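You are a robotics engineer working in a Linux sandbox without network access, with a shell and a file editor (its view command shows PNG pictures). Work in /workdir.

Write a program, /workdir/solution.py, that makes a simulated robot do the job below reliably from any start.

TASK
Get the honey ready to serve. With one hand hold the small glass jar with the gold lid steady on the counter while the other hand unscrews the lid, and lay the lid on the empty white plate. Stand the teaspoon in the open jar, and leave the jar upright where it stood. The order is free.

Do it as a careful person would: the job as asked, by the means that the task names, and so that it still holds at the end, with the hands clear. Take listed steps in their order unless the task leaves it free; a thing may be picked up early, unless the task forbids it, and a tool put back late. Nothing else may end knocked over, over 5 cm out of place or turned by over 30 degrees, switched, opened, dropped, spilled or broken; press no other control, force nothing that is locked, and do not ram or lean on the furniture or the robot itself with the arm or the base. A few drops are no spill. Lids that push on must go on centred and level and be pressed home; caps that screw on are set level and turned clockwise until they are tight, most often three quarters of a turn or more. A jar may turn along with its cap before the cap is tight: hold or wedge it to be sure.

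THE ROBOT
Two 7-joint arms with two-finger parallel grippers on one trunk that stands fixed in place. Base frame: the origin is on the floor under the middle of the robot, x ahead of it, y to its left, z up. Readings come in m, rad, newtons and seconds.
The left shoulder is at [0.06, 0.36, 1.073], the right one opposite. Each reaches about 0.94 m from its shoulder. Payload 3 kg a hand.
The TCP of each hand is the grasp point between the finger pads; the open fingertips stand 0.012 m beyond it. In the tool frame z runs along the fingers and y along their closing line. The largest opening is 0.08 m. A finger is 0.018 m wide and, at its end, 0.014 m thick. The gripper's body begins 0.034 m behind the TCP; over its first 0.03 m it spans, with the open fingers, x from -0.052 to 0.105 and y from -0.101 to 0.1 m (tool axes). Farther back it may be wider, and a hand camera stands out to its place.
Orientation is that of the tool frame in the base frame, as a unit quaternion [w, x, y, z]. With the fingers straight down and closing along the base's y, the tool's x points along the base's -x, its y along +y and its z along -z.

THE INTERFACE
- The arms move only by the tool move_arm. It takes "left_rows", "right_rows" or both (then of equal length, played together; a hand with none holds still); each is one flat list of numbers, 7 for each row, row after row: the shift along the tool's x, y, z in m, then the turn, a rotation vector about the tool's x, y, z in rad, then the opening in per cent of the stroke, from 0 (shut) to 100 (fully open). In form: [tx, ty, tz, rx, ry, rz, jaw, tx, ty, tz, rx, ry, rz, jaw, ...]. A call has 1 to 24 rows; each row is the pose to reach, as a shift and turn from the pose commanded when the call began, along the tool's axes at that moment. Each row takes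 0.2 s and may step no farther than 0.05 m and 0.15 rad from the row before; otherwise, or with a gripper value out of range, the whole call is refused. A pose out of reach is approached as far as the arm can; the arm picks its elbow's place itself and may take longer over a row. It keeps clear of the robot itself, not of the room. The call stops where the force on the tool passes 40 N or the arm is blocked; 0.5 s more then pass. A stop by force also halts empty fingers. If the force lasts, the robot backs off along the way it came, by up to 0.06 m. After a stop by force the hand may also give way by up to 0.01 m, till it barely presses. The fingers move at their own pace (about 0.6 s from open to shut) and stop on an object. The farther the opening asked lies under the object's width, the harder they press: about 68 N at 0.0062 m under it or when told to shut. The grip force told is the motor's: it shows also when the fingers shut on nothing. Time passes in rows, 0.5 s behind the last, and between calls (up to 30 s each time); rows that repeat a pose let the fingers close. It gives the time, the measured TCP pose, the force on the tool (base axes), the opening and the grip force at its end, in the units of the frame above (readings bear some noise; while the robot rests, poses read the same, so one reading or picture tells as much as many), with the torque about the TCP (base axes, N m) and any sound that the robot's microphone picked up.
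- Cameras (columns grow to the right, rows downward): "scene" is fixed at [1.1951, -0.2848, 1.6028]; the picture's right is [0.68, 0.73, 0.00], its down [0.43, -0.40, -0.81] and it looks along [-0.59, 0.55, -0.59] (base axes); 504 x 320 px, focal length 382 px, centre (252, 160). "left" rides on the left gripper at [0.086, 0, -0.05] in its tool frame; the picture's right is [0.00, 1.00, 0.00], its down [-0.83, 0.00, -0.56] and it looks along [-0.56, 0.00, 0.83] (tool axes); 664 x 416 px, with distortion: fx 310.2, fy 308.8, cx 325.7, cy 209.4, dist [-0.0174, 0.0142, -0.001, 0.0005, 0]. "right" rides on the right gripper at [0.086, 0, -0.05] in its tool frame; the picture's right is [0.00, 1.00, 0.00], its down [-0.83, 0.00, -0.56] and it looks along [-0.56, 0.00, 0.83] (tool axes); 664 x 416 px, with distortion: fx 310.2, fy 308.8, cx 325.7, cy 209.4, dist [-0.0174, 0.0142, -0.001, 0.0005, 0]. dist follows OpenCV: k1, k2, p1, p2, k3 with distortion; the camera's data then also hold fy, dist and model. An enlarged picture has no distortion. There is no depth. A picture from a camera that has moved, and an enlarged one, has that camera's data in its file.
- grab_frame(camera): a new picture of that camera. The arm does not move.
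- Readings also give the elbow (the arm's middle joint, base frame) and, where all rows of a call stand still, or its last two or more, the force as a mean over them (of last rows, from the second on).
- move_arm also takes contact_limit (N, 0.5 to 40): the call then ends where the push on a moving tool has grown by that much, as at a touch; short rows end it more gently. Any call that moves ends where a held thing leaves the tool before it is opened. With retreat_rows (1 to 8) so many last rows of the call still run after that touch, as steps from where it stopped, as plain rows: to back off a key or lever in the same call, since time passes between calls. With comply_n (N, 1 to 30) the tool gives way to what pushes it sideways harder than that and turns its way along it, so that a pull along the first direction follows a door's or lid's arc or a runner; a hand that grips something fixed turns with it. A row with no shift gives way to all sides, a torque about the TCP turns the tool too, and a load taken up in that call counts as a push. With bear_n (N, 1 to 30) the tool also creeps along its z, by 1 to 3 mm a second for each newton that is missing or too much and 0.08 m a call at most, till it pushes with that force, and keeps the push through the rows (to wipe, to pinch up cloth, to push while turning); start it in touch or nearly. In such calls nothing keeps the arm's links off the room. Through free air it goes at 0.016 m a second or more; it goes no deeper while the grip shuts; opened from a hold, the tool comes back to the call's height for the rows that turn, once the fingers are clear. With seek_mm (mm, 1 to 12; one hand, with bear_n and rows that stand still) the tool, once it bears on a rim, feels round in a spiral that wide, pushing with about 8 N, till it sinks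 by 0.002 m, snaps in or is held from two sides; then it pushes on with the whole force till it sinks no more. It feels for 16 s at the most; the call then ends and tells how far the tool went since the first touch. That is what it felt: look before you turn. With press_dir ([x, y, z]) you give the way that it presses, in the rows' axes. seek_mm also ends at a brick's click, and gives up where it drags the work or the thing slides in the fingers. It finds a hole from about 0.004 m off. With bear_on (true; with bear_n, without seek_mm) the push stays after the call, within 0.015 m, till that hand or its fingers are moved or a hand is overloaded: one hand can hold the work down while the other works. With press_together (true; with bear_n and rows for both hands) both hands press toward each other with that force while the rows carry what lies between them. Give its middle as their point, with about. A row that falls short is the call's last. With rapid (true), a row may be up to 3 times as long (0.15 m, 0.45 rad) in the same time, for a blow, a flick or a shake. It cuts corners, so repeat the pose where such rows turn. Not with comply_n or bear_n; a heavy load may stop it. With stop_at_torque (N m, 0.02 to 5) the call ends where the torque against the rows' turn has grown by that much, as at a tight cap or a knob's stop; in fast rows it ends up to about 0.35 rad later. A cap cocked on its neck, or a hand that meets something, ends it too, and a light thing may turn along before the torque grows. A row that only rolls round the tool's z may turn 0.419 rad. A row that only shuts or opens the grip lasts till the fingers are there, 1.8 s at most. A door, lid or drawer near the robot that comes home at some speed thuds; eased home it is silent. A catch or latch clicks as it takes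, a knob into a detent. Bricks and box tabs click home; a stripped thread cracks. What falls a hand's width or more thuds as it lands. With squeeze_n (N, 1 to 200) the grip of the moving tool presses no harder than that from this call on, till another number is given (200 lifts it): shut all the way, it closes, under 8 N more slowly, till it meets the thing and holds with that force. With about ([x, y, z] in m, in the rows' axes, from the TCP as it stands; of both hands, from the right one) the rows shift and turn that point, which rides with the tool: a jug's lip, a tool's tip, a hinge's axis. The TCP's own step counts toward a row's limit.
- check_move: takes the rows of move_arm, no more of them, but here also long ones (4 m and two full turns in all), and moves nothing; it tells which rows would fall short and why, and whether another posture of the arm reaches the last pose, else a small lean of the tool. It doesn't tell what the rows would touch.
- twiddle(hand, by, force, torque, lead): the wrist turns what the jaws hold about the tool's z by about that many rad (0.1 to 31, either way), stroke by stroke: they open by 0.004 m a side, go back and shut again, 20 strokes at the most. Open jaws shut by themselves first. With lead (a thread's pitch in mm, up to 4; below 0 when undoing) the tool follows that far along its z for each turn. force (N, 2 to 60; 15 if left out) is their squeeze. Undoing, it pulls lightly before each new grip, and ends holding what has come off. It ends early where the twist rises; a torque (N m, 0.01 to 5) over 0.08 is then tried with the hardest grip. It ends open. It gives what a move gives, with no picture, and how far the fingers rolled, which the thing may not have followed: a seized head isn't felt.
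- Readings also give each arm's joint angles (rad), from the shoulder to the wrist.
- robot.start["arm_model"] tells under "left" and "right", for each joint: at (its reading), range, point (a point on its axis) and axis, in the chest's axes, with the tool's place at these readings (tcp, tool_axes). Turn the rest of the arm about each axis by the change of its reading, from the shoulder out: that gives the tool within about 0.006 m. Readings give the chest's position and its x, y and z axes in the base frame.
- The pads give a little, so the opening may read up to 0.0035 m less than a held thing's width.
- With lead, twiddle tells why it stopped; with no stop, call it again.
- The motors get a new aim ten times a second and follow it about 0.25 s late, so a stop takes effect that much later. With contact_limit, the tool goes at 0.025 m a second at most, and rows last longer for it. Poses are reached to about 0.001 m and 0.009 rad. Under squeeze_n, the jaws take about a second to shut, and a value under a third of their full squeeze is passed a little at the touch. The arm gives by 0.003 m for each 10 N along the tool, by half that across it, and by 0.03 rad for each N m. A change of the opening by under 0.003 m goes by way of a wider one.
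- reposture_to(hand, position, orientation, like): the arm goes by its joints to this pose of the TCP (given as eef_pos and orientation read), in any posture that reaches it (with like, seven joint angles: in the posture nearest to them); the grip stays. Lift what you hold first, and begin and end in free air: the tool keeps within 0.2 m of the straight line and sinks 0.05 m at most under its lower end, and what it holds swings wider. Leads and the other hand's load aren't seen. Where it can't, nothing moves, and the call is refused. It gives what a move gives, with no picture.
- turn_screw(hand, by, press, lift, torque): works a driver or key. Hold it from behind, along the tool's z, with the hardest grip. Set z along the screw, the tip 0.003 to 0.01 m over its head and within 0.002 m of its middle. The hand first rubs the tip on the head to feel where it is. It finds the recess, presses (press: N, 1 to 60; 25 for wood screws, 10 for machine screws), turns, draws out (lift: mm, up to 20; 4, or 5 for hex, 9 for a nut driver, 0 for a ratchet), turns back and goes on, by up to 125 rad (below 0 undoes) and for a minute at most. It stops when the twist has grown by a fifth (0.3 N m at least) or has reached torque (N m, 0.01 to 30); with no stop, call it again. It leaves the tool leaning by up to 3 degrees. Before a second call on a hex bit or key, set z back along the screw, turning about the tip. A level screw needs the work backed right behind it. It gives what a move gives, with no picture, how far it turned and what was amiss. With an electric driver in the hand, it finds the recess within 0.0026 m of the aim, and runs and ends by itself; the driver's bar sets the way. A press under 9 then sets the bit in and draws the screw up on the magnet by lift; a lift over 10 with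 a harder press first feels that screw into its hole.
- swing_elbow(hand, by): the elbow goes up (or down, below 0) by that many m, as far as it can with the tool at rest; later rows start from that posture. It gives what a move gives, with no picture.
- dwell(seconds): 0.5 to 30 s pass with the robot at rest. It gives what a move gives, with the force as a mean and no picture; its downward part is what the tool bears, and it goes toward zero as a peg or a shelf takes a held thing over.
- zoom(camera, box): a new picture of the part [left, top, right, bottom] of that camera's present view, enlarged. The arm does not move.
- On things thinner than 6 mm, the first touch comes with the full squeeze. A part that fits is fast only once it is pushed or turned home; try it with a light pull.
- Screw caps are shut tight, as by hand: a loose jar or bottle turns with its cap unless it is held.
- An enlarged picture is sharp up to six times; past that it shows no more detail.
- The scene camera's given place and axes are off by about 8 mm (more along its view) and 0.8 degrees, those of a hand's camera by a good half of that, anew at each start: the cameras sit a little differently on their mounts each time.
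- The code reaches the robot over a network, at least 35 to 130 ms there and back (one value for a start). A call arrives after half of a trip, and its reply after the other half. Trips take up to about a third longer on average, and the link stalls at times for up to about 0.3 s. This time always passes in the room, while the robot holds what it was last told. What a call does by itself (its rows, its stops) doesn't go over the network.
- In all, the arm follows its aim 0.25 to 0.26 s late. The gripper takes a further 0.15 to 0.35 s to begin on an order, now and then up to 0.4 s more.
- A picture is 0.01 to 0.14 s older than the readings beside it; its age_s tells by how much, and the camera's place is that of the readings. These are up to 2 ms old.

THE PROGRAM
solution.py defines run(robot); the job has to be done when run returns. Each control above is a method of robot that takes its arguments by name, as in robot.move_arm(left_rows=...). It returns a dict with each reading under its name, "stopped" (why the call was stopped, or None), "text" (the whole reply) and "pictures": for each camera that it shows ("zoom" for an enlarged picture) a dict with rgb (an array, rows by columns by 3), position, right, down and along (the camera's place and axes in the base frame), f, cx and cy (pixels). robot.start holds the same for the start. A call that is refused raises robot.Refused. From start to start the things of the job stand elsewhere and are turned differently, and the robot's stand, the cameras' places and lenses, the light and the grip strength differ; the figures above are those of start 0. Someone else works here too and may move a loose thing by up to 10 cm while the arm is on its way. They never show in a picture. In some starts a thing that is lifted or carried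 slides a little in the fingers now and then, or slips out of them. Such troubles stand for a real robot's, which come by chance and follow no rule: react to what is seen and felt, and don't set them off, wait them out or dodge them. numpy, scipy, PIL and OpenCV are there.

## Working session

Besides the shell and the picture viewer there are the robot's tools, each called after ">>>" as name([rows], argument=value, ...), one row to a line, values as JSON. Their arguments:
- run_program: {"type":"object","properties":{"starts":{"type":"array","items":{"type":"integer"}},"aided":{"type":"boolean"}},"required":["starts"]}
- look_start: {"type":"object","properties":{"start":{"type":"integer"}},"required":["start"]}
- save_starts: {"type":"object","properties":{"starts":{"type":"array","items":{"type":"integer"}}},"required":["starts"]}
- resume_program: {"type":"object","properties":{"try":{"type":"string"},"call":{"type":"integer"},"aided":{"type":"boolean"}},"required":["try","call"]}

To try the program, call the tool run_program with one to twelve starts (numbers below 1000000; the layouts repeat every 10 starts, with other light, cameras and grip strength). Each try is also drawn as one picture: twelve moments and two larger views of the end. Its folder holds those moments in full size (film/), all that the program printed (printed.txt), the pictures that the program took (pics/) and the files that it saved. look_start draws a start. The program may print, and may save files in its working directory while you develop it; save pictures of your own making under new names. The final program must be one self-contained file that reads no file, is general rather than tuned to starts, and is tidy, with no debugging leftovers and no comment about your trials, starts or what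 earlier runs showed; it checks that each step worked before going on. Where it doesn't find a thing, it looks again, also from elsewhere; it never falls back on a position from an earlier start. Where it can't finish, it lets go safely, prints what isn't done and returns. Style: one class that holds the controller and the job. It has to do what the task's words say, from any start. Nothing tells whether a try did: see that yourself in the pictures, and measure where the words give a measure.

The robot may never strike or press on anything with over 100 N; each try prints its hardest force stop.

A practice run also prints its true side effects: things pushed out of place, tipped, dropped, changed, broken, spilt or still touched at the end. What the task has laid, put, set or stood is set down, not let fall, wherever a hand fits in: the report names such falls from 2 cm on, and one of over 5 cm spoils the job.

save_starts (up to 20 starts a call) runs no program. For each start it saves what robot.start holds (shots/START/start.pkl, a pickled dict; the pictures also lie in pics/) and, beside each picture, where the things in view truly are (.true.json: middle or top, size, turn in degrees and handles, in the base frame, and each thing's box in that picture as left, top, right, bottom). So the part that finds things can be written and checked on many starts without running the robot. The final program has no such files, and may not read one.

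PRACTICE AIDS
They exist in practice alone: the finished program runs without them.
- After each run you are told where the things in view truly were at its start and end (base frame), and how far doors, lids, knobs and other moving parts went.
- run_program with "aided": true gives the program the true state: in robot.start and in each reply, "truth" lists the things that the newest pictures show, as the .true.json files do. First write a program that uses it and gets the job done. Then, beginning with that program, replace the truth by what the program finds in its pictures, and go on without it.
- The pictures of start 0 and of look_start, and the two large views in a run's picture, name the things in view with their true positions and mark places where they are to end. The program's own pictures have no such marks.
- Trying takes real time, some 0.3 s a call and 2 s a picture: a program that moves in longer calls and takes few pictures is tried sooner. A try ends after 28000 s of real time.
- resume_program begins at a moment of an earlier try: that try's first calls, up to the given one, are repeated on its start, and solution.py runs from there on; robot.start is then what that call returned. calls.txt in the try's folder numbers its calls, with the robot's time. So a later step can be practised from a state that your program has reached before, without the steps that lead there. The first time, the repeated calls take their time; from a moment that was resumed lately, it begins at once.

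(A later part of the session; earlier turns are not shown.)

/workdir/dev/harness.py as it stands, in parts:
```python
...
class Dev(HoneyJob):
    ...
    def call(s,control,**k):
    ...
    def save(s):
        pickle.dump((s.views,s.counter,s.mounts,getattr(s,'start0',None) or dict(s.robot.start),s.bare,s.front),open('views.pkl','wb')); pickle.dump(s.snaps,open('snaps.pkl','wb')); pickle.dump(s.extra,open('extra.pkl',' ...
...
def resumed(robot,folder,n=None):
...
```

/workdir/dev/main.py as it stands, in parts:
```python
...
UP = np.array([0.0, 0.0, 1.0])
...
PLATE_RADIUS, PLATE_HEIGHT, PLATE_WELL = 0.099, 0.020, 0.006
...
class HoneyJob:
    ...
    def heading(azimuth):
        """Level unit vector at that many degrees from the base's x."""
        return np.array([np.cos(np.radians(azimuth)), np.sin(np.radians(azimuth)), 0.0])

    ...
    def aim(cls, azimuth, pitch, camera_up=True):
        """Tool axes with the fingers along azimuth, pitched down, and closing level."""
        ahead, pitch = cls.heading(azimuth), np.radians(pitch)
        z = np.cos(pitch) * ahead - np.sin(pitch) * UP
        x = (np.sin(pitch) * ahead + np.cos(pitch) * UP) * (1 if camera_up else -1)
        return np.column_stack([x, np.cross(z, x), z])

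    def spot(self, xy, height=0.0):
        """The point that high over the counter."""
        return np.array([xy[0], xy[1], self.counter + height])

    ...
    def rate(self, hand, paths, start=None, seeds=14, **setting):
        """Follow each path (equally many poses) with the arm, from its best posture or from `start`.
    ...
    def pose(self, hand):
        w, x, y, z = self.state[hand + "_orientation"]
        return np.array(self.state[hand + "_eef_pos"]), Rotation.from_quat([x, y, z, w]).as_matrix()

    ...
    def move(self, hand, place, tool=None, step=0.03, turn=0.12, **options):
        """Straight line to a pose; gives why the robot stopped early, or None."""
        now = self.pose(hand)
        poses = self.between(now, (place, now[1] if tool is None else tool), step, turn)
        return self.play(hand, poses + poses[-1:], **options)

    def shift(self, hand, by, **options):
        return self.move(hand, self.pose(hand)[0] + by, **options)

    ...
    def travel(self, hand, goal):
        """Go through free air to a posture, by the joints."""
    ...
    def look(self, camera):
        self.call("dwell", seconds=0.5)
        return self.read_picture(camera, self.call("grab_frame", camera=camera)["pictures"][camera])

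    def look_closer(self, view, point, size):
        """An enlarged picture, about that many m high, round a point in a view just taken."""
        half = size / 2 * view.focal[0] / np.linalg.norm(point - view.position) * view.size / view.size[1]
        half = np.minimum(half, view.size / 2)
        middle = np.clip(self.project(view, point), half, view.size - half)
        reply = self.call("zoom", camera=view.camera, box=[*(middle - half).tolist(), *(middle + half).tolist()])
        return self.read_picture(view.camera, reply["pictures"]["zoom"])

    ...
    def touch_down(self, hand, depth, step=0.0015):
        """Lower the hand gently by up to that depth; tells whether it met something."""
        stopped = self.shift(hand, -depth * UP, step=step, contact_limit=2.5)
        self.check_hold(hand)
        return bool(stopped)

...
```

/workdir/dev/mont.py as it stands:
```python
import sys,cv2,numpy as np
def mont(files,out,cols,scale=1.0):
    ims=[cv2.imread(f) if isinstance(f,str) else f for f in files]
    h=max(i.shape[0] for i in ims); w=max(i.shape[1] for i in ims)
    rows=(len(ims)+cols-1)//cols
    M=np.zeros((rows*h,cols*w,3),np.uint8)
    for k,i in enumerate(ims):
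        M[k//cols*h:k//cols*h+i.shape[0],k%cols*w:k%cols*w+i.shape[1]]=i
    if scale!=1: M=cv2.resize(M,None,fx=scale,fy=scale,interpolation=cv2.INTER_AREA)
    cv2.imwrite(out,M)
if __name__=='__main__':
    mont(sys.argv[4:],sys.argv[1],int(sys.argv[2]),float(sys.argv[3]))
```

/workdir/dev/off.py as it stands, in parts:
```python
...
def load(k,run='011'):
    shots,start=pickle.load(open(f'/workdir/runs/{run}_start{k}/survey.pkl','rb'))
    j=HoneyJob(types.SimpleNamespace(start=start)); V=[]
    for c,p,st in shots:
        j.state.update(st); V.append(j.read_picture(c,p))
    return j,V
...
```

```bash
cd /workdir && cat src/70_spoon.py src/80_plate.py src/90_job.py; cat dev/harness.py dev/t25.py dev/ed.py
```

```text
    # ----------------------------------------------------------- the spoon

    def spoon_grasp(self, lean, camera_up):
        """The pose with the fingers' lowest corners on the counter by the handle's end, and the tip in its frame."""
        middle, ahead = self.spot(self.at["spoon"]), self.heading(self.at["spoon"][2])
        tool = self.aim(self.at["spoon"][2], 90 - lean, camera_up)
        corner = middle - (0.055 - 0.0003 * lean) * ahead
        place = corner - tool @ (-FINGER_HALF_WIDTH if camera_up else FINGER_HALF_WIDTH, 0, FINGER_TIP)
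        return place, tool, tool.T @ (middle + SPOON_LENGTH / 2 * ahead + 0.004 * UP - place)

    def plan_picking(self, hands, grips, rate_use):
        """Hand, grip and first posture to pick the spoon up, or None; rate_use(hand, tip) rates what is to follow."""
        plans = []
        for hand, (rank, grip) in itertools.product(hands, enumerate(grips)):
            place, tool, tip = self.spoon_grasp(*grip)
            sights = [self.aim(self.at["spoon"][2], pitch, grip[1]) for pitch in ((58, 75) if grip[1] else (85,))]
            paths = [[self.viewpoint(self.spot(self.at["spoon"]), sight, 0.24), (place + 0.06 * UP, tool),
                      (place, tool)] for sight in sights]
            scores, postures = self.rate(hand, paths, touching=("spoon", "counter"), jaw=0.03, other=False)
            use = rate_use(hand, tip) if scores.max() > 0 else -1
            if use > 0:
                plans.append((scores.max() + use - 0.1 * rank, hand, grip, postures[scores.argmax(), 0]))
        return max(plans, key=lambda plan: plan[0])[1:] if plans else None

    def pick_spoon(self, hand, grip, posture):
        self.park(OTHER[hand])
        self.travel(hand, posture)
        self.sight("spoon", self.look(hand))
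        place, tool, tip = self.spoon_grasp(*grip)
        self.jaw[hand] = 0.03
        self.unsure["spoon"] = self.at["spoon"][:2]
        self.free_move(hand, place + 0.06 * UP, tool)
        self.free_move(hand, place + 0.025 * UP, tool, step=0.015)
        if not self.touch_down(hand, 0.031) or self.pose(hand)[0][2] > place[2] + 0.004:
            raise Setback("the fingers have not come down beside the spoon")
        if self.set_jaw(hand, 0, 6) < 0.001:
            self.false_spoons.append(self.at["spoon"])
            del self.things["spoon"]
        self.grasp(hand, "spoon", 0.001, 0.012)
        del self.unsure["spoon"]
        self.carry_spoon(hand, tip)
        self.tries_with_spoon = 0
        self.free_move(hand, self.pose(hand)[0] + 0.06 * UP, step=0.012)

    def standing_path(self, tip, azimuth):
        """Poses that bring the spoon upright over the jar from the side, lower it to the bottom and back off."""
        angle = np.degrees(np.arctan2(*tip[::2]))
        tool = self.aim(azimuth, 92 - abs(angle), angle < 0)
        place = self.spot(self.at["jar"], JAR_FLOOR) - 0.004 * self.heading(azimuth) - tool @ tip
        return [(place + 0.115 * UP - 0.09 * self.heading(azimuth), tool), (place + 0.115 * UP, tool),
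                (place + 0.06 * UP, tool)] + self.way_in(place, tool)[::-1]

    def plan_standing(self, hand, tip, azimuths=None, **setting):
        """Score, azimuth and postures of the best way to stand the spoon: crosswise and clear of the counter's edge."""
        azimuths = -SIDE[hand] * np.arange(-60, 136, 15) if azimuths is None else np.array(azimuths)
        paths = [self.standing_path(tip, azimuth) for azimuth in azimuths]
        scores, postures = self.rate(hand, paths, seeds=8, touching=("jar", "counter"), **setting)
        risks = self.edge_risk(np.array([path[0][0] for path in paths]))
        scores += (scores > 0) * (2 + 0.3 * np.cos(np.radians(azimuths + 65 * SIDE[hand])) - 1.5 * risks.clip(0, 1))
        return scores.max(), azimuths[scores.argmax()], postures[scores.argmax()]

    def post_watcher(self, watcher, azimuth, postures):
        """Bring the free hand's camera to where it sees the spoon over the jar, best aslant from the front."""
        ways = list(itertools.product((-140, -125, -110, -95, -80, 80, 95, 110, 125, 140), (15, 0)))
        paths = [[self.viewpoint(self.spot(self.at["jar"], JAR_HEIGHT + 0.04), self.aim(azimuth + turn, pitch), 0.3)]
                 for turn, pitch in ways]
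        rated = [self.rate(watcher, paths, other=posture) for posture in postures[[0, 3]]]
        scores = np.minimum(rated[0][0], rated[1][0])
        if scores.max() <= 0:
            raise Setback("the other hand can't watch the jar")
        merit = np.array([-abs(abs(turn) - 120) / 30 for turn, _ in ways])
        merit += self.rng.uniform(0, self.tries_with_spoon - 1, len(ways))
        self.travel(watcher, rated[0][1][np.argmax(np.where(scores > 0, scores + merit, -np.inf)), 0])

    def aim_spoon(self, hand, azimuth):
        """Bring the tip over the jar's mouth, as the other hand's camera sees it; gives the pose at the bottom."""
        empty = self.look(OTHER[hand])
        self.sight("jar", empty)
        for _ in range(3):
            self.free_move(hand, *self.standing_path(self.spoon_in_hand, azimuth)[1])
            expected, tip = self.spoon_in_hand, self.find_held_tip(empty, self.look(OTHER[hand]), self.pose(hand))
            self.check_hold(hand)
            if tip is None:
                raise Setback("the spoon is not to be seen in the hand")
            self.carry_spoon(hand, tip)
            if self.plan_standing(hand, tip, [azimuth], start=self.joints(hand))[0] < 0:
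                raise Setback("the spoon has turned too far in the fingers")
            if np.linalg.norm(tip - expected) < 0.015:
                return self.standing_path(tip, azimuth)[3]
        raise Setback("the spoon keeps turning in the fingers")

    def fetch_spoon(self):
        """Pick the spoon up in a way that lets it be stood in the jar."""
        plan = self.plan_picking(HANDS, SPOON_GRIPS, lambda hand, tip: self.plan_standing(hand, tip, other=False)[0])
        if plan is not None:
            return self.pick_spoon(*plan)
        tip = self.spoon_grasp(*SPOON_GRIPS[0])[2]
        if all(self.plan_standing(hand, tip, other=False)[0] < 0 for hand in HANDS):
            return self.bring_jar_near()
        return self.clear_jar_from("spoon")

    def stand_spoon(self):
        hand = self.holder_of("spoon")
        self.tries_with_spoon += 1
        score, azimuth, postures = self.plan_standing(hand, self.spoon_in_hand, other=False)
        if score < 0:
            return self.put_away()
        if self.tries_with_spoon > 1:
            self.park(OTHER[hand])
        self.travel(hand, postures[0])
        self.post_watcher(OTHER[hand], azimuth, postures)
        place, tool = self.aim_spoon(hand, azimuth)
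        self.free_move(hand, place + 0.11 * UP, tool)
        if self.touch_down(hand, 0.085, step=0.005):
            raise Setback("the spoon has met the jar's rim")
        if not self.touch_down(hand, 0.045):
            raise Setback("the spoon has not met the jar's bottom")
        self.let_go(hand)
        self.things["jar"].append((*self.at["jar"], 0.045, self.counter + SPOON_LENGTH))

    # ----------------------------------------------------------- the plate

    def raking_path(self, tip, short):
        """Poses that put the spoon's tip in the plate, that far short of its middle, and draw the plate within reach."""
        away = self.at["plate"] - self.chains[self.plate_hand()]["points"][1, :2]
        azimuth, distance = np.degrees(np.arctan2(*away[::-1])), np.linalg.norm(away)
        ahead, tool = self.heading(azimuth), self.aim(azimuth, np.degrees(np.arctan2(*tip[::2])) + 15)
        place = self.spot(self.at["plate"], PLATE_WELL + 0.002) - short * ahead - tool @ tip
        drawn = place - max(distance - HANDY_DISTANCE, 0.02) * ahead
        sight = self.aim(azimuth, 40)
        return [(place - 0.06 * ahead + 0.12 * UP, sight), (place + 0.025 * UP, tool), (place, tool), (drawn, tool),
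                (drawn + 0.025 * UP, tool), (drawn - 0.03 * ahead + 0.12 * UP, sight)]

    def plan_raking(self, hand, tip, **setting):
        """Score, shortfall and first posture of the best way to draw the plate near with the spoon."""
        shorts = np.array([0.04, 0.05, 0.06])
        scores, postures = self.rate(hand, [self.raking_path(tip, short) for short in shorts],
                                     touching=("plate", "spoon", "counter"), jaw=0, **setting)
        best = np.argmax(scores > 0)
        return scores[best], shorts[best], postures[best, 0]

    def fetch_rake(self):
        """Pick the spoon up in a way that lets it reach the plate; the jar may have to make room first."""
        def plan_fetching():
            return self.plan_picking([self.plate_hand()], RAKE_GRIPS,
                                     lambda hand, tip: self.plan_raking(hand, tip, other=False)[0])

        plan = plan_fetching()
        if plan is None:
            return self.move_jar(np.array(WORK_SPOT), 0.15, lambda: plan_fetching() and self.plan_holding())
        return self.pick_spoon(*plan)

    def draw_plate_near(self):
        hand = self.holder_of("spoon")
        self.tries_with_spoon += 1
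        score, short, posture = self.plan_raking(hand, self.spoon_in_hand)
        if score < 0:
            return self.put_away()
        self.travel(hand, posture)
        self.sight("plate", self.look(hand))
        self.homes.setdefault("plate", self.at["plate"])
        _, above, place, drawn, _, sight = self.raking_path(self.spoon_in_hand, short)
        self.free_move(hand, *above, step=0.02)
        if not self.touch_down(hand, 0.035):
            raise Setback("the spoon has not met the plate")
        self.unsure["plate"] = self.at["plate"]
        self.free_move(hand, self.pose(hand)[0] + drawn[0] - place[0], step=0.004, contact_limit=12)
        self.free_move(hand, self.pose(hand)[0] + 0.025 * UP, step=0.006)
        self.free_move(hand, *sight)
        self.at["plate"] = self.at["plate"] + (drawn[0] - place[0])[:2]
        self.sight("plate", self.look(hand))

    def pushing_path(self, short):
        """Poses in which two fingertips push the plate by its rim to that far short of where it stood."""
        way = self.homes["plate"] - self.at["plate"]
        azimuth = np.degrees(np.arctan2(*way[::-1]))
        ahead, tool = self.heading(azimuth), self.aim(azimuth, 42)
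        first = self.spot(self.at["plate"], 0.025) - (PLATE_RADIUS + 0.03) * ahead
        last = self.spot(self.homes["plate"], 0.025) - (PLATE_RADIUS + 0.01 + short) * ahead
        return [(first + 0.12 * UP, tool), (first, tool), (last, tool)] + self.way_in(last - 0.015 * ahead, tool)[::-1]

    def push_plate_back(self):
        hand = self.plate_hand()
        self.park(OTHER[hand])
        shorts = np.arange(0, 0.04, 0.004)
        choice = self.choose(hand, [self.pushing_path(short) for short in shorts], merit=-100 * shorts,
                             touching=("plate", "lid"), jaw=0.03)
        if choice is None:
            raise Setback("the plate can't be pushed back")
        self.travel(hand, choice[1][0])
        self.sight("plate", self.look(hand))
        _, first, last, clear, *_ = self.pushing_path(shorts[choice[0]])
        self.jaw[hand] = 0.03
        self.free_move(hand, first[0] + 0.03 * UP, first[1], step=0.02)
        self.free_move(hand, *first, step=0.004, contact_limit=3)
        self.unsure.update(plate=self.homes["plate"], lid=self.homes["plate"])
        self.free_move(hand, *last, step=0.004, contact_limit=12)
        self.free_move(hand, *clear, step=0.006)
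        self.let_go(hand)

    # ------------------------------------------------------------- the job

    def lid_laid(self):
        return self.lid_set_down and "lid" in self.things and self.apart("lid", self.at["plate"]) < 0.06

    def astray(self, name, slack):
        return name in self.homes and self.apart(name, self.homes[name]) > slack

    def release_jar(self):
        self.let_go(self.holder_of("jar"))

    def next_step(self):
        """What is to be done now, or None when all is done."""
        if not self.surveyed:
            return self.survey
        if self.holder_of("jar") and not self.holder_of("lid"):
            return self.release_jar
        if self.unsure:
            return self.locate
        if self.holder_of("lid"):
            return self.lay_lid
        plate_too_far = not self.lid_laid() and self.plan_laying(self.plate_hand(), other=False) is None
        spoon_next = self.lid_laid() and not self.astray("plate", 0.042) and not self.spoon_stands
        if self.holder_of("spoon"):
            if self.tries_with_spoon == 2 or not (plate_too_far or spoon_next):
                return self.put_away
            return self.draw_plate_near if plate_too_far else self.stand_spoon
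        if plate_too_far:
            return self.fetch_rake
        if not self.lid_laid():
            return self.pick_lid if self.jar_open else self.open_jar
        if not self.spoon_stands:
            return self.fetch_spoon if spoon_next else self.push_plate_back
        if self.astray("jar", 0.015):
            return self.return_jar
        return None if self.inspected else self.inspect

    def attempt(self, step, *arguments):
        """Run a step; tells whether it went through."""
        try:
            step(*arguments)
        except (Setback, self.robot.Refused) as trouble:
            print(f"Setback: {trouble}")
            return False
        return True

    def wind_up(self):
        """Leave nothing in the hands, the jar in its place if it can be, and the arms clear."""
        self.attempt(self.recover)
        for hand in HANDS:
            if self.held[hand] and not self.attempt(self.put_away):
                self.attempt(self.touch_down, hand, 0.3)
                self.attempt(self.let_go, hand)
        if self.astray("jar", 0.015) and "jar" not in self.unsure and not self.attempt(self.return_jar):
            self.attempt(self.recover)
        for hand in HANDS:
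            self.attempt(self.park, hand)

    def report(self):
        goals = {"unscrewing the lid": self.jar_open, "laying the lid on the plate": self.lid_laid(),
                 "standing the spoon in the jar": self.spoon_stands,
                 "leaving the jar where it stood": not self.astray("jar", 0.03),
                 "leaving the plate where it stood": not self.astray("plate", 0.05),
                 "a last look at it all": self.inspected and not self.unsure}
        undone = [goal for goal, done in goals.items() if not done]
        print("Not done: " + "; ".join(undone) + "." if undone else "The honey is ready to serve.")

    def work(self):
        failures = 0
        for _ in range(MOST_STEPS):
            step = self.next_step()
            if step is None or failures == MOST_FAILURES_IN_A_ROW:
                break
            if self.attempt(step):
                failures = 0
            else:
                failures += 1
                self.attempt(self.recover)
        self.wind_up()
        self.report()


def run(robot):
    HoneyJob(robot).work()
import sys,pickle,time,traceback,functools,os; sys.path.insert(0,'/workdir/dev')
from main import *
np.set_printoptions(precision=4,suppress=True,linewidth=200)
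STEPS=('survey','open_jar','carry_jar','take_jar','unscrew','lay_lid','pick_spoon','stand_spoon','return_jar','locate','tour','pick_lid','draw_plate_near','push_plate_back','put_away','recover','inspect','move_jar','aim_spoon','release_jar','wind_up','found_at_jar','post_watcher','fetch_spoon','fetch_rake')
NAMES={'lid':'lid','jar':'honey jar','spoon':'teaspoon','plate':'side plate'}
class Dev(HoneyJob):
    fault=None
    def __init__(s,robot):
        s.f=open('log.txt','w'); s.n=0; s.T={}; s.views=[]; s.tag=''; s.snaps={}; s.extra=[]
        super().__init__(robot); s.upd(robot.start)
    def log(s,*a): print('[%d %.0fs]'%(s.n,s.state['t']),*a,file=s.f,flush=True)
    def upd(s,r):
        t=r.get('truth')
        if t:
            for o in (t['things'] if isinstance(t,dict) else t):
                if 'centre' in o and o['name'] in NAMES.values():
                    new=(np.array(o['centre']),o['yaw'],o['tilt']); old=s.T.get(o['name'])
                    if old is None or np.linalg.norm(old[0]-new[0])>0.0015 or abs(old[1]-new[1])>2 or abs(old[2]-new[2])>1: s.log('   TRUTH',o['name'],*new)
                    s.T[o['name']]=new
    def call(s,control,**k):
        if s.fault: s.fault(s,control,k)
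        try: r=super().call(control,**k)
        except s.robot.Refused as e:
            s.log('REFUSED',control,e); raise
        s.n+=1
        h=k.get('hand') or ('left' if 'left_rows' in k else 'right' if 'right_rows' in k else None)
        ex=[l[:70] for l in r['text'].split('\n') if not l.startswith(('left','right','chest','t:','taken','truth'))and 'times;' not in l and len(l)<400]
        if h: s.log(control,h,{a:b for a,b in k.items() if a not in('left_rows','right_rows','hand','position','orientation','like','press_dir')},'p',s.pose(h)[0],'F',r[h+'_ft_force'],'T',r[h+'_torque'],'w',s.width(h),'clr',np.round(s.clearance(h,s.joints(h)),3).ravel(),ex or '')
        s.upd(r); return r
    def read_picture(s,cam,pic):
        v=super().read_picture(cam,pic); s.views.append((s.n,s.tag,v,dict(s.T),dict(s.held),s.jar_open,s.spoon_stands)); return v
    def save(s):
        pickle.dump((s.views,s.counter,s.mounts,getattr(s,'start0',None) or dict(s.robot.start),s.bare,s.front),open('views.pkl','wb')); pickle.dump(s.snaps,open('snaps.pkl','wb')); pickle.dump(s.extra,open('extra.pkl','wb'))
    def find_held_tip(s,empty,view,pose):
        r=super().find_held_tip(empty,view,pose); true=None
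        if 'teaspoon' in s.T:
            p,t=pose; true=t.T@(s.T['teaspoon'][0]-p)
        ang=lambda v: None if v is None else (round(float(np.degrees(np.arctan2(v[0],v[2]))),1),round(float(np.linalg.norm(v)),4))
        s.log('    held_tip expected',ang(s.spoon_in_hand),'found',ang(r),'true centre',ang(true),'y',None if true is None else true[1].round(4),'score %.2f'%s.debug)
        s.extra.append(('tip',s.n,empty,view,pose,s.spoon_in_hand,true)); return r
    def spoon_in_jar(s,view):
        r=super().spoon_in_jar(view); s.log('    spoon_in_jar',r,np.round(s.debug,3)); s.extra.append(('in',s.n,view,s.at['jar'],dict(s.T))); return r
    def verdict(s):
        T=s.T
        if len(T)<4: return ''
        return 'TRUE lid-plate %.3f h %.3f tilt %d | spoon-jar %.3f h %.3f | jar tilt %d'%(np.linalg.norm((T['lid'][0]-T['side plate'][0])[:2]),T['lid'][0][2]-0.925,T['lid'][2],np.linalg.norm((T['teaspoon'][0]-T['honey jar'][0])[:2]),T['teaspoon'][0][2]-0.925,T['honey jar'][2])
def wrap(name):
    f=getattr(HoneyJob,name,None)
    if f is None: return
    def g(s,*a,**k):
        s.log('==',name,[x for x in a if isinstance(x,(str,int,float,np.number,tuple))],list(s.unsure) if name=='locate' else ''); old=s.tag; s.tag=name
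        s.snaps.setdefault(s.n,pickle.dumps({k:v for k,v in s.__dict__.items() if k not in('robot','f','views','snaps','debug','state','chains','maps','extra','fault','start0','tag')}))
        try: return f(s,*a,**k)
        except Setback as e: s.log('SETBACK',name,e); raise
        finally: s.tag=old
    setattr(Dev,name,g)
for n in STEPS: wrap(n)
def wrapf(name,thing):
    f=getattr(HoneyJob,name)
    def g(s,views,*a,**k):
        s.debug=None; r=f(s,views,*a,**k)
        d=s.debug[:2] if isinstance(s.debug,tuple) else s.debug
        s.log('   ',name,len(views),'->',r,'score',None if d is None else np.round(d,2),'err mm',None if r is None or thing not in s.T else ((r[:2]-s.T[thing][0][:2])*1000).round(1))
        return r
    setattr(Dev,name,g)
for n,t in (('find_lid','lid'),('find_plate','side plate'),('find_spoon','teaspoon'),('find_mouth','honey jar')): wrapf(n,t)
def go(j):
    t=time.process_time()
    try: j.work()
    except Exception as e: print('FAIL',j.n,repr(e)); j.log(traceback.format_exc())
    j.save(); print('calls',j.n,'cpu %.0f'%(time.process_time()-t),j.verdict())
def run(robot): go(Dev(robot))

def resumed(robot,folder,n=None):
    import types
    views,counter,mounts,start,bare,front=pickle.load(open(f'/workdir/runs/{folder}/views.pkl','rb'))
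    now=dict(robot.start); j=Dev(types.SimpleNamespace(start=start)); j.robot=robot; j.state.update(now)
    j.counter,j.mounts,j.bare,j.front=counter,mounts,bare,front
    if n is not None:
        j.__dict__.update(pickle.loads(pickle.load(open(f'/workdir/runs/{folder}/snaps.pkl','rb'))[n]))
    j.start0=start; j.upd(now)
    return j
from off import *
from scipy.optimize import minimize
j,V=cal(2); j.room[:]=1; h='left'; ch=j.chains[h]; j.jaw[h]=0.008
sh=ch['points'][1]; pl=np.array([1.112,0.196]); u=np.append((pl-sh[:2])/np.linalg.norm(pl-sh[:2]),0)
F=3*UP+2.3*u
for ang,L in ((44,0.125),(25,0.125),(-62,0.122),(0,0.13)):
  d=np.array([np.sin(np.radians(ang)),0,np.cos(np.radians(ang))]); piv=np.array([-0.005*np.sign(ang),0,0.008])
  def geo(q):
    p,t,_,_=j.forward(h,q); p,t=p[0],t[0]; tipc=p+t@(piv+(L-0.012)*d)
    return tipc-0.009*UP,p,t,np.cross(t@d*(L-0.012),F)@t[:,1]
  res=[]
  for seed in range(30):
    rng=np.random.default_rng(seed)
    q0=np.array([0.2,1.2,0,0.6,0,0.5,-0.8])+rng.uniform(-1,1,7)*[0.2,0.1,1.0,0.1,2.6,0.5,2.6]
    f=lambda q:-(geo(q)[0]-sh)@u
    cons=[dict(type='eq',fun=lambda q:[geo(q)[0][2]-j.counter-0.007,np.cross(u,geo(q)[0]-sh)[2]]),
          dict(type='ineq',fun=lambda q:np.concatenate([(c[0,:,2]-r-j.counter-m) for (c,r),m in zip(j.balls(h,q),(0.02,0.008))]+[[0.05-geo(q)[3],0.05+geo(q)[3],q[3]-0.58]]))]
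    r=minimize(f,q0,constraints=cons,bounds=list(zip(ch['low']+0.12,ch['high']-0.12)),method='SLSQP')
    if r.success:
        c,p,t,M=geo(r.x); D=t@d; res.append((round(-r.fun,3),r.x.round(2),'tcp',np.linalg.norm(p[:2]-sh[:2]).round(3),(p[2]-j.counter).round(3),'z az',np.degrees(np.arctan2(t[1,2],t[0,2])-np.arctan2(u[1],u[0])).round(),'pitch',np.degrees(-np.arcsin(t[2,2])).round(),'spoon az',np.degrees(np.arctan2(D[1],D[0])-np.arctan2(u[1],u[0])).round(),'down',np.degrees(-np.arcsin(D[2])).round(),'y up',t[2,1].round(2),'x up',t[2,0].round(2),'M',M.round(2)))
  print(ang); seen=set()
  for r in sorted(res,key=lambda r:-r[0]):
    if (r[0],r[6]) not in seen and len(seen)<4: print('  ',*r)
    seen.add((r[0],r[6]))
import re
def sub(path,old,new):
    path='/workdir/'+path
    s=open(path).read(); assert s.count(old)==1,(path,old,s.count(old)); open(path,'w').write(s.replace(old,new))
def replace_def(path,name,new):
    path='/workdir/'+path
    s=open(path).read()
    m=re.search(r'    def '+name+r'\(.*?(?=\n    def |\n    @|\n    # ---|\n\ndef |\Z)',s,re.S); assert m,name
    open(path,'w').write(s[:m.start()]+new.strip('\n')+'\n'+s[m.end():])
```

```bash
cd /workdir && ls runs | tail -15; ls shots; python3 -c "
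import pickle
print(sorted(pickle.load(open('runs/027_start2/snaps.pkl','rb'))))"; grep -n "==" runs/027_start2/log.txt | head -30; cat dev/off.py; cat dev/build.sh
```

```text
020_start20
021_start20
022_start10
022_start16
023_start16
024_start16
025_start2
026_start16
026_start2
027_start16
027_start2
028_start2
029_start2
030_start2
031_start2
0
1
10
11
12
13
14
15
16
17
18
19
2
3
4
5
6
7
8
9
[0, 6, 35, 37, 52, 57, 67, 77, 83, 96, 104, 111, 124, 132, 138, 150, 158, 164, 166, 181, 185, 199, 202, 217, 221, 235, 238, 250, 260, 266, 278, 288, 294, 306, 316, 322, 334, 342, 348, 360, 370, 376, 388, 396, 402, 414, 422, 428, 440, 450, 456, 468, 476, 482, 494, 502, 508, 520, 530, 536, 548, 558, 564, 576, 586, 592, 604, 614, 620, 632, 642, 648, 660, 670]
4:[0 0s] == survey [] 
5:[6 4s] == tour [] 
23:[35 44s] == fetch_rake [] 
24:[35 44s] == move_jar [0.15] 
25:[35 44s] == carry_jar ['left', np.int64(-60)] 
28:[37 78s] == take_jar ['left', np.int64(-60)] 
49:[52 109s] == locate [] ['jar']
54:[57 117s] == fetch_rake [] 
55:[57 117s] == pick_spoon ['left', (44, True)] 
66:[67 140s] == draw_plate_near [] 
67:[67 140s] == put_away [] 
84:[77 164s] == locate [] ['spoon']
90:[83 176s] == fetch_rake [] 
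91:[83 176s] == pick_spoon ['left', (44, True)] 
105:[96 208s] == draw_plate_near [] 
106:[96 208s] == put_away [] 
119:[104 229s] == locate [] ['spoon']
126:[111 241s] == fetch_rake [] 
127:[111 241s] == pick_spoon ['left', (44, True)] 
141:[124 273s] == draw_plate_near [] 
142:[124 273s] == put_away [] 
155:[132 295s] == locate [] ['spoon']
161:[138 307s] == fetch_rake [] 
162:[138 307s] == pick_spoon ['left', (44, True)] 
175:[150 340s] == draw_plate_near [] 
176:[150 340s] == put_away [] 
189:[158 362s] == locate [] ['spoon']
195:[164 373s] == fetch_rake [] 
196:[164 373s] == move_jar [0.15] 
197:[164 373s] == carry_jar ['left', np.int64(-75)] 
import sys,pickle,json,time,types; sys.path.insert(0,'/workdir/dev')
from main import *
from mont import mont
np.set_printoptions(precision=4,suppress=True,linewidth=200)
def truth(k):
    T={}
    for c in ('scene','left','right'):
        for o in json.load(open(f'/workdir/shots/{k%10}/pics/000_{c}.true.json'))['things']:
            if 'centre' in o: T[o['name']]=o
    return T
def load(k,run='011'):
    shots,start=pickle.load(open(f'/workdir/runs/{run}_start{k}/survey.pkl','rb'))
    j=HoneyJob(types.SimpleNamespace(start=start)); V=[]
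    for c,p,st in shots:
        j.state.update(st); V.append(j.read_picture(c,p))
    return j,V
def cal(k,run='011'):
    import os
    j,V=load(k,run); f=f'/workdir/dev/cal_{run}_{k}.pkl'
    if os.path.exists(f): j.counter,j.mounts=pickle.load(open(f,'rb'))
    else:
        j.calibrate(V[:3]); j.calibrate(V); pickle.dump((j.counter,j.mounts),open(f,'wb'))
    return j,V

def runviews(folder):
    views,counter,mounts,start,bare,front=pickle.load(open(f'/workdir/runs/{folder}/views.pkl','rb'))
    j=HoneyJob(types.SimpleNamespace(start=start)); j.counter,j.mounts,j.bare,j.front=counter,mounts,bare,front
    return j,views

def snap(folder,n):
    j,views=runviews(folder)
    S=pickle.load(open(f'/workdir/runs/{folder}/snaps.pkl','rb'))
    j.__dict__.update(pickle.loads(S[n])); return j,views
#!/bin/bash
cd /workdir; cat src/*.py > dev/main.py
```

>>> save_starts(starts=[22,32,42,52])

```text
shots/22: start.pkl, pics/000_scene.true.json, pics/000_right.true.json, pics/000_left.true.json
shots/32: start.pkl, pics/000_scene.true.json, pics/000_right.true.json, pics/000_left.true.json
shots/42: start.pkl, pics/000_scene.true.json, pics/000_right.true.json, pics/000_left.true.json
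shots/52: start.pkl, pics/000_scene.true.json, pics/000_right.true.json, pics/000_left.true.json
```

```bash
cd /workdir && python3 -c "
import json,pickle
for k in (2,12,22,32,42,52):
    T={}
    for c in ('scene','left','right'):
        for o in json.load(open(f'shots/{k}/pics/000_{c}.true.json'))['things']:
            if 'centre' in o: T[o['name']]=o['centre']
    s=pickle.load(open(f'shots/{k}/start.pkl','rb'))
    print(k,{n:T.get(n) for n in ('side plate','honey jar','teaspoon')},s['chest position'])
"
cat > solution.py <<'EOF'
import sys; sys.path.insert(0,'/workdir/dev')
from harness import *
def rake_tool(j,tip,az,off,down,side):
    D=j.aim(az+off,down)[:,2]; F=3*UP+2.3*j.heading(az)
    y=F-(F@D)*D; y=side*y/np.linalg.norm(y)
    d=tip-np.array([-0.005,0,0.008]); d/=np.linalg.norm(d)
    return np.column_stack([D,y,np.cross(D,y)])@np.column_stack([d,[0,1,0],np.cross(d,[0,1,0])]).T, D
def run(robot):
    j=resumed(robot,'027_start2',67); h='left'; tip=j.spoon_in_hand
    away=j.at['plate']-j.chains[h]['points'][1,:2]; az=np.degrees(np.arctan2(*away[::-1])); a=j.heading(az)
    ways=list(itertools.product((0.05,0.055,0.06),(-30,-20,-10,0,10,20,30),(26,30,34,38),(1,-1))); paths=[]
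    for short,off,down,side in ways:
        tool,D=rake_tool(j,tip,az,off,down,side)
        place=j.spot(j.at['plate'],PLATE_WELL+0.012)-short*a+0.017*D-tool@tip
        drawn=place-0.145*a
        paths.append([(place-0.08*a+0.08*UP,tool),(place-0.01*a+0.025*UP,tool),(place,tool),(drawn,tool),(drawn+0.06*UP,tool)])
    sc,po=j.rate(h,paths,seeds=10,touching=('plate','spoon'),jaw=0.008)
    print([(w,round(s,2)) for w,s in zip(ways,sc) if s>0])
    sc2,po2=j.rate(h,paths,seeds=10,touching=('plate','spoon','counter'),jaw=0.008)
    print([(w,round(s,2)) for w,s in zip(ways,sc2) if s>0])
    if sc.max()<0: sc,po=sc2,po2
    n=np.argmax(sc); P=paths[n]; print(ways[n],po[n])
    def st(tag):
        r=j.call('dwell',seconds=0.6); j.call('grab_frame',camera='scene'); c,yaw,tilt=j.T['teaspoon']; p,t=j.pose(h); v=t.T@(c-p)
        print(tag,p,'F',r[h+'_ft_force'],'spoon',v,tilt,'plate',*j.T['side plate'])
    st('start')
    j.travel(h,po[n,0]); st('there')
    j.move(h,*P[1],step=0.015); st('above')
    print(j.move(h,P[2][0]+0.012*UP,P[2][1],step=0.004,contact_limit=2)); print(j.touch_down(h,0.025)); st('down')
    j.look_closer(j.look('scene'),j.spot(j.at['plate'])-0.08*a,0.3)
    j.shift(h,0.002*UP); 
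    for k in range(5):
        print(j.shift(h,-0.03*a,step=0.004,contact_limit=12)); st('drag')
    j.shift(h,0.04*UP,step=0.006); st('up'); j.save()
EOF
bash dev/build.sh
```

```text
2 {'side plate': [1.112, 0.196, 0.935], 'honey jar': [0.844, 0.137, 0.973], 'teaspoon': [0.677, -0.071, 0.932]} [0.0002, -0.0001, 1.0732]
12 {'side plate': [1.112, 0.196, 0.935], 'honey jar': [0.844, 0.137, 0.973], 'teaspoon': [0.677, -0.071, 0.932]} [0.0, 0.0001, 1.0732]
22 {'side plate': [1.112, 0.196, 0.935], 'honey jar': [0.844, 0.137, 0.973], 'teaspoon': [0.677, -0.071, 0.932]} [-0.0002, -0.0001, 1.0729]
32 {'side plate': [1.112, 0.196, 0.935], 'honey jar': [0.844, 0.137, 0.973], 'teaspoon': [0.677, -0.071, 0.932]} [-0.0001, 0.0001, 1.0729]
42 {'side plate': [1.112, 0.196, 0.935], 'honey jar': [0.844, 0.137, 0.973], 'teaspoon': [0.677, -0.071, 0.932]} [0.0001, -0.0, 1.073]
52 {'side plate': [1.112, 0.196, 0.935], 'honey jar': [0.844, 0.137, 0.973], 'teaspoon': [0.677, -0.071, 0.932]} [0.0, -0.0001, 1.073]
```

>>> resume_program(try="027_start2", call=67, aided=true)

```text
start 2: the program ran to its end; ended at 179 s after 36 calls; force stops 0; side effects: teaspoon is still touched; picture: runs/033_start2/film.png
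truly, at the start (base frame, m): honey jar middle [0.844, 0.137, 0.973], turned -74.0 degrees; side plate middle [1.112, 0.196, 0.935], turned 111.0 degrees; teaspoon middle [0.677, -0.071, 0.932], turned -54.0 degrees; honey jar top [0.844, 0.137, 0.929], turned -74.0 degrees
truly, at the end (base frame, m): honey jar middle [0.799, 0.042, 0.973], turned -74.0 degrees; side plate middle [1.112, 0.196, 0.935], turned 111.0 degrees; teaspoon middle [0.855, 0.221, 1.018], turned 11.0 degrees; honey jar top [0.799, 0.042, 0.929], turned -74.0 degrees; lid middle [0.799, 0.042, 1.017], turned -74.0 degrees; middle unit top drawer middle [0.795, 0.207, 0.77], slid to 0.0 (shut 0.0, open 0.48)
truly, parts that move: middle unit top drawer slides from 0 (shut) to 480 (open) mm: 0 at the start, 0 to 0 on the way, 0 at the end
[]
[((0.055, -20, 26, -1), np.float64(1.85)), ((0.055, 20, 26, 1), np.float64(1.96)), ((0.055, 30, 26, 1), np.float64(1.84)), ((0.06, -20, 26, -1), np.float64(1.97)), ((0.06, -10, 26, -1), np.float64(1.74)), ((0.06, 10, 26, 1), np.float64(1.99)), ((0.06, 20, 26, 1), np.float64(2.7)), ((0.06, 20, 30, 1), np.float64(2.06)), ((0.06, 30, 26, 1), np.float64(2.61)), ((0.06, 30, 30, 1), np.float64(2.04))]
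(0.06, 20, 26, 1) [[-0.526   0.924   0.9754  1.5036  0.2583  0.0886 -2.4754]
 [-0.2618  1.1868  0.8268  1.0048  0.1969  0.2484 -2.4673]
 [-0.2092  1.2746  0.8184  0.8762  0.1828  0.2824 -2.4839]
 [-0.7342  1.0342  1.1395  1.8246  0.2584 -0.1444 -2.6507]
 [-0.7484  0.8918  1.1515  1.8253  0.3133 -0.0707 -2.5834]]
start [ 0.6504 -0.0366  0.9999] F [0.1, -0.3, -0.2] spoon [ 0.0256 -0.0005  0.036 ] 0 plate [1.112 0.196 0.935] 111.0 0
there [0.8851 0.2098 1.0667] F [0.1, -0.3, -0.6] spoon [ 0.0254 -0.0004  0.036 ] 79 plate [1.112 0.196 0.935] 111.0 0
above [0.9546 0.1985 1.0111] F [0.3, -0.6, -0.4] spoon [0.0258 0.0003 0.0359] 79 plate [1.112 0.196 0.935] 111.0 0
None
True
down [0.9649 0.1978 0.9956] F [0.5, 0.2, -0.2] spoon [0.0255 0.0002 0.0361] 79 plate [1.112 0.196 0.935] 111.0 0
None
drag [0.9344 0.2021 0.9986] F [-0.2, -0.8, 3.3] spoon [0.0254 0.0009 0.0361] 79 plate [1.112 0.196 0.935] 111.0 0
None
drag [0.9061 0.2069 0.9981] F [0.6, 0.4, 0.9] spoon [0.0253 0.0004 0.0357] 79 plate [1.112 0.196 0.935] 111.0 0
None
drag [0.8755 0.2117 0.9984] F [0.9, -0.6, 0.2] spoon [0.0259 0.0004 0.0362] 79 plate [1.112 0.196 0.935] 111.0 0
None
drag [0.8456 0.216  0.9982] F [0.7, 0.1, 0.3] spoon [0.0255 0.0006 0.0362] 79 plate [1.112 0.196 0.935] 111.0 0
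None
drag [0.8167 0.2205 0.9979] F [0.1, 0.3, 0.3] spoon [0.0258 0.0007 0.0357] 79 plate [1.112 0.196 0.935] 111.0 0
up [0.8164 0.221  1.0383] F [-0.2, -0.1, -0.2] spoon [0.0251 0.0001 0.0357] 79 plate [1.112 0.196 0.935] 111.0 0
```

```bash
cd /workdir; ls runs/033_start2 runs/033_start2/pics; cat runs/033_start2/log.txt | cut -c1-220 | tail -50
```

```text
runs/033_start2:
calls.txt
extra.pkl
film
film.png
log.txt
pics
printed.txt
snaps.pkl
solution.py
views.pkl

runs/033_start2/pics:
086_scene.json
086_scene.png
091_scene.json
091_scene.png
094_scene.json
094_scene.png
098_scene.json
098_scene.png
100_scene.json
100_scene.png
101_zoom.json
101_zoom.png
105_scene.json
105_scene.png
108_scene.json
108_scene.png
111_scene.json
111_scene.png
114_scene.json
114_scene.png
117_scene.json
117_scene.png
120_scene.json
120_scene.png
[0 0s]    TRUTH honey jar [0.844 0.137 0.973] -74.0 0
[0 0s]    TRUTH side plate [1.112 0.196 0.935] 111.0 0
[0 0s]    TRUTH teaspoon [ 0.677 -0.071  0.932] -54.0 0
[70 144s] reposture_to left {} p [ 0.6979 -0.0382  1.104 ] F [0.4, -0.6, -1.4] T [0.02, 0.01, 0.01] w 0.0069 clr [0.176 0.085] 
[70 144s]    TRUTH teaspoon [ 0.737 -0.056  1.094] -20.0 34
[71 145s] reposture_to left {} p [0.7711 0.0191 1.134 ] F [0.4, -0.8, -0.7] T [-0.01, -0.03, 0.02] w 0.0069 clr [0.166 0.072] 
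[71 145s]    TRUTH teaspoon [0.811 0.011 1.118] -3.0 60
[72 146s] reposture_to left {} p [0.8848 0.2093 1.067 ] F [-0.2, -0.6, -0.5] T [0.04, -0.04, -0.01] w 0.0069 clr [0.135 0.071] 
[72 146s]    TRUTH teaspoon [0.924 0.21  1.047] 11.0 79
[75 149s] move_arm left {} p [0.9546 0.1985 1.0109] F [0.2, 0.1, -0.5] T [-0.05, 0.0, -0.02] w 0.0069 clr [0.079 0.005] 
[75 149s]    TRUTH teaspoon [0.994 0.199 0.99 ] 11.0 79
[78 152s] move_arm left {'contact_limit': 2} p [0.9647 0.1978 0.9982] F [0.0, -0.8, -0.2] T [0.0, 0.02, 0.0] w 0.0069 clr [ 0.069 -0.007] 
[78 152s]    TRUTH teaspoon [1.004 0.198 0.978] 11.0 79
[79 154s] move_arm left {'contact_limit': 2.5} p [0.965  0.1978 0.9956] F [0.5, -0.7, 0.2] T [0.04, 0.08, 0.0] w 0.0069 clr [ 0.066 -0.01 ] ['stopped in row 4 (left hand): the force on the tool changed by as much']
[79 154s]    TRUTH teaspoon [1.004 0.198 0.975] 11.0 79
[85 157s] move_arm left {} p [0.9647 0.1977 0.9977] F [0.4, 0.5, -0.1] T [0.0, 0.01, 0.02] w 0.0069 clr [ 0.068 -0.008] 
[85 157s]    TRUTH teaspoon [1.004 0.198 0.977] 11.0 79
[86 160s] move_arm left {'contact_limit': 12} p [0.9344 0.2021 0.9988] F [0.8, 0.5, 1.9] T [0.03, -0.23, 0.01] w 0.0069 clr [ 0.069 -0.007] 
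[86 160s]    TRUTH teaspoon [0.974 0.202 0.979] 11.0 79
[89 163s] move_arm left {'contact_limit': 12} p [0.9061 0.207  0.9982] F [0.4, -0.1, -0.6] T [-0.02, 0.0, 0.01] w 0.0069 clr [0.07  0.003] 
[89 163s]    TRUTH teaspoon [0.945 0.207 0.978] 11.0 79
[92 167s] move_arm left {'contact_limit': 12} p [0.8755 0.2117 0.9985] F [0.7, 0.4, -0.5] T [0.02, 0.02, 0.0] w 0.0069 clr [0.07  0.007] 
[92 167s]    TRUTH teaspoon [0.915 0.212 0.979] 11.0 79
[95 170s] move_arm left {'contact_limit': 12} p [0.8456 0.216  0.9983] F [-0.6, 0.2, -0.4] T [-0.02, 0.0, 0.0] w 0.0069 clr [0.072 0.008] 
[95 170s]    TRUTH teaspoon [0.885 0.216 0.978] 11.0 79
[98 174s] move_arm left {'contact_limit': 12} p [0.8167 0.2205 0.998 ] F [0.4, -1.5, 0.4] T [-0.01, 0.0, -0.03] w 0.0069 clr [0.071 0.008] 
[98 174s]    TRUTH teaspoon [0.856 0.221 0.978] 11.0 79
[101 178s] move_arm left {} p [0.8164 0.221  1.0385] F [0.1, -0.1, -0.2] T [-0.01, -0.02, 0.0] w 0.0069 clr [0.107 0.048] 
[101 178s]    TRUTH teaspoon [0.855 0.221 1.018] 11.0 79
```

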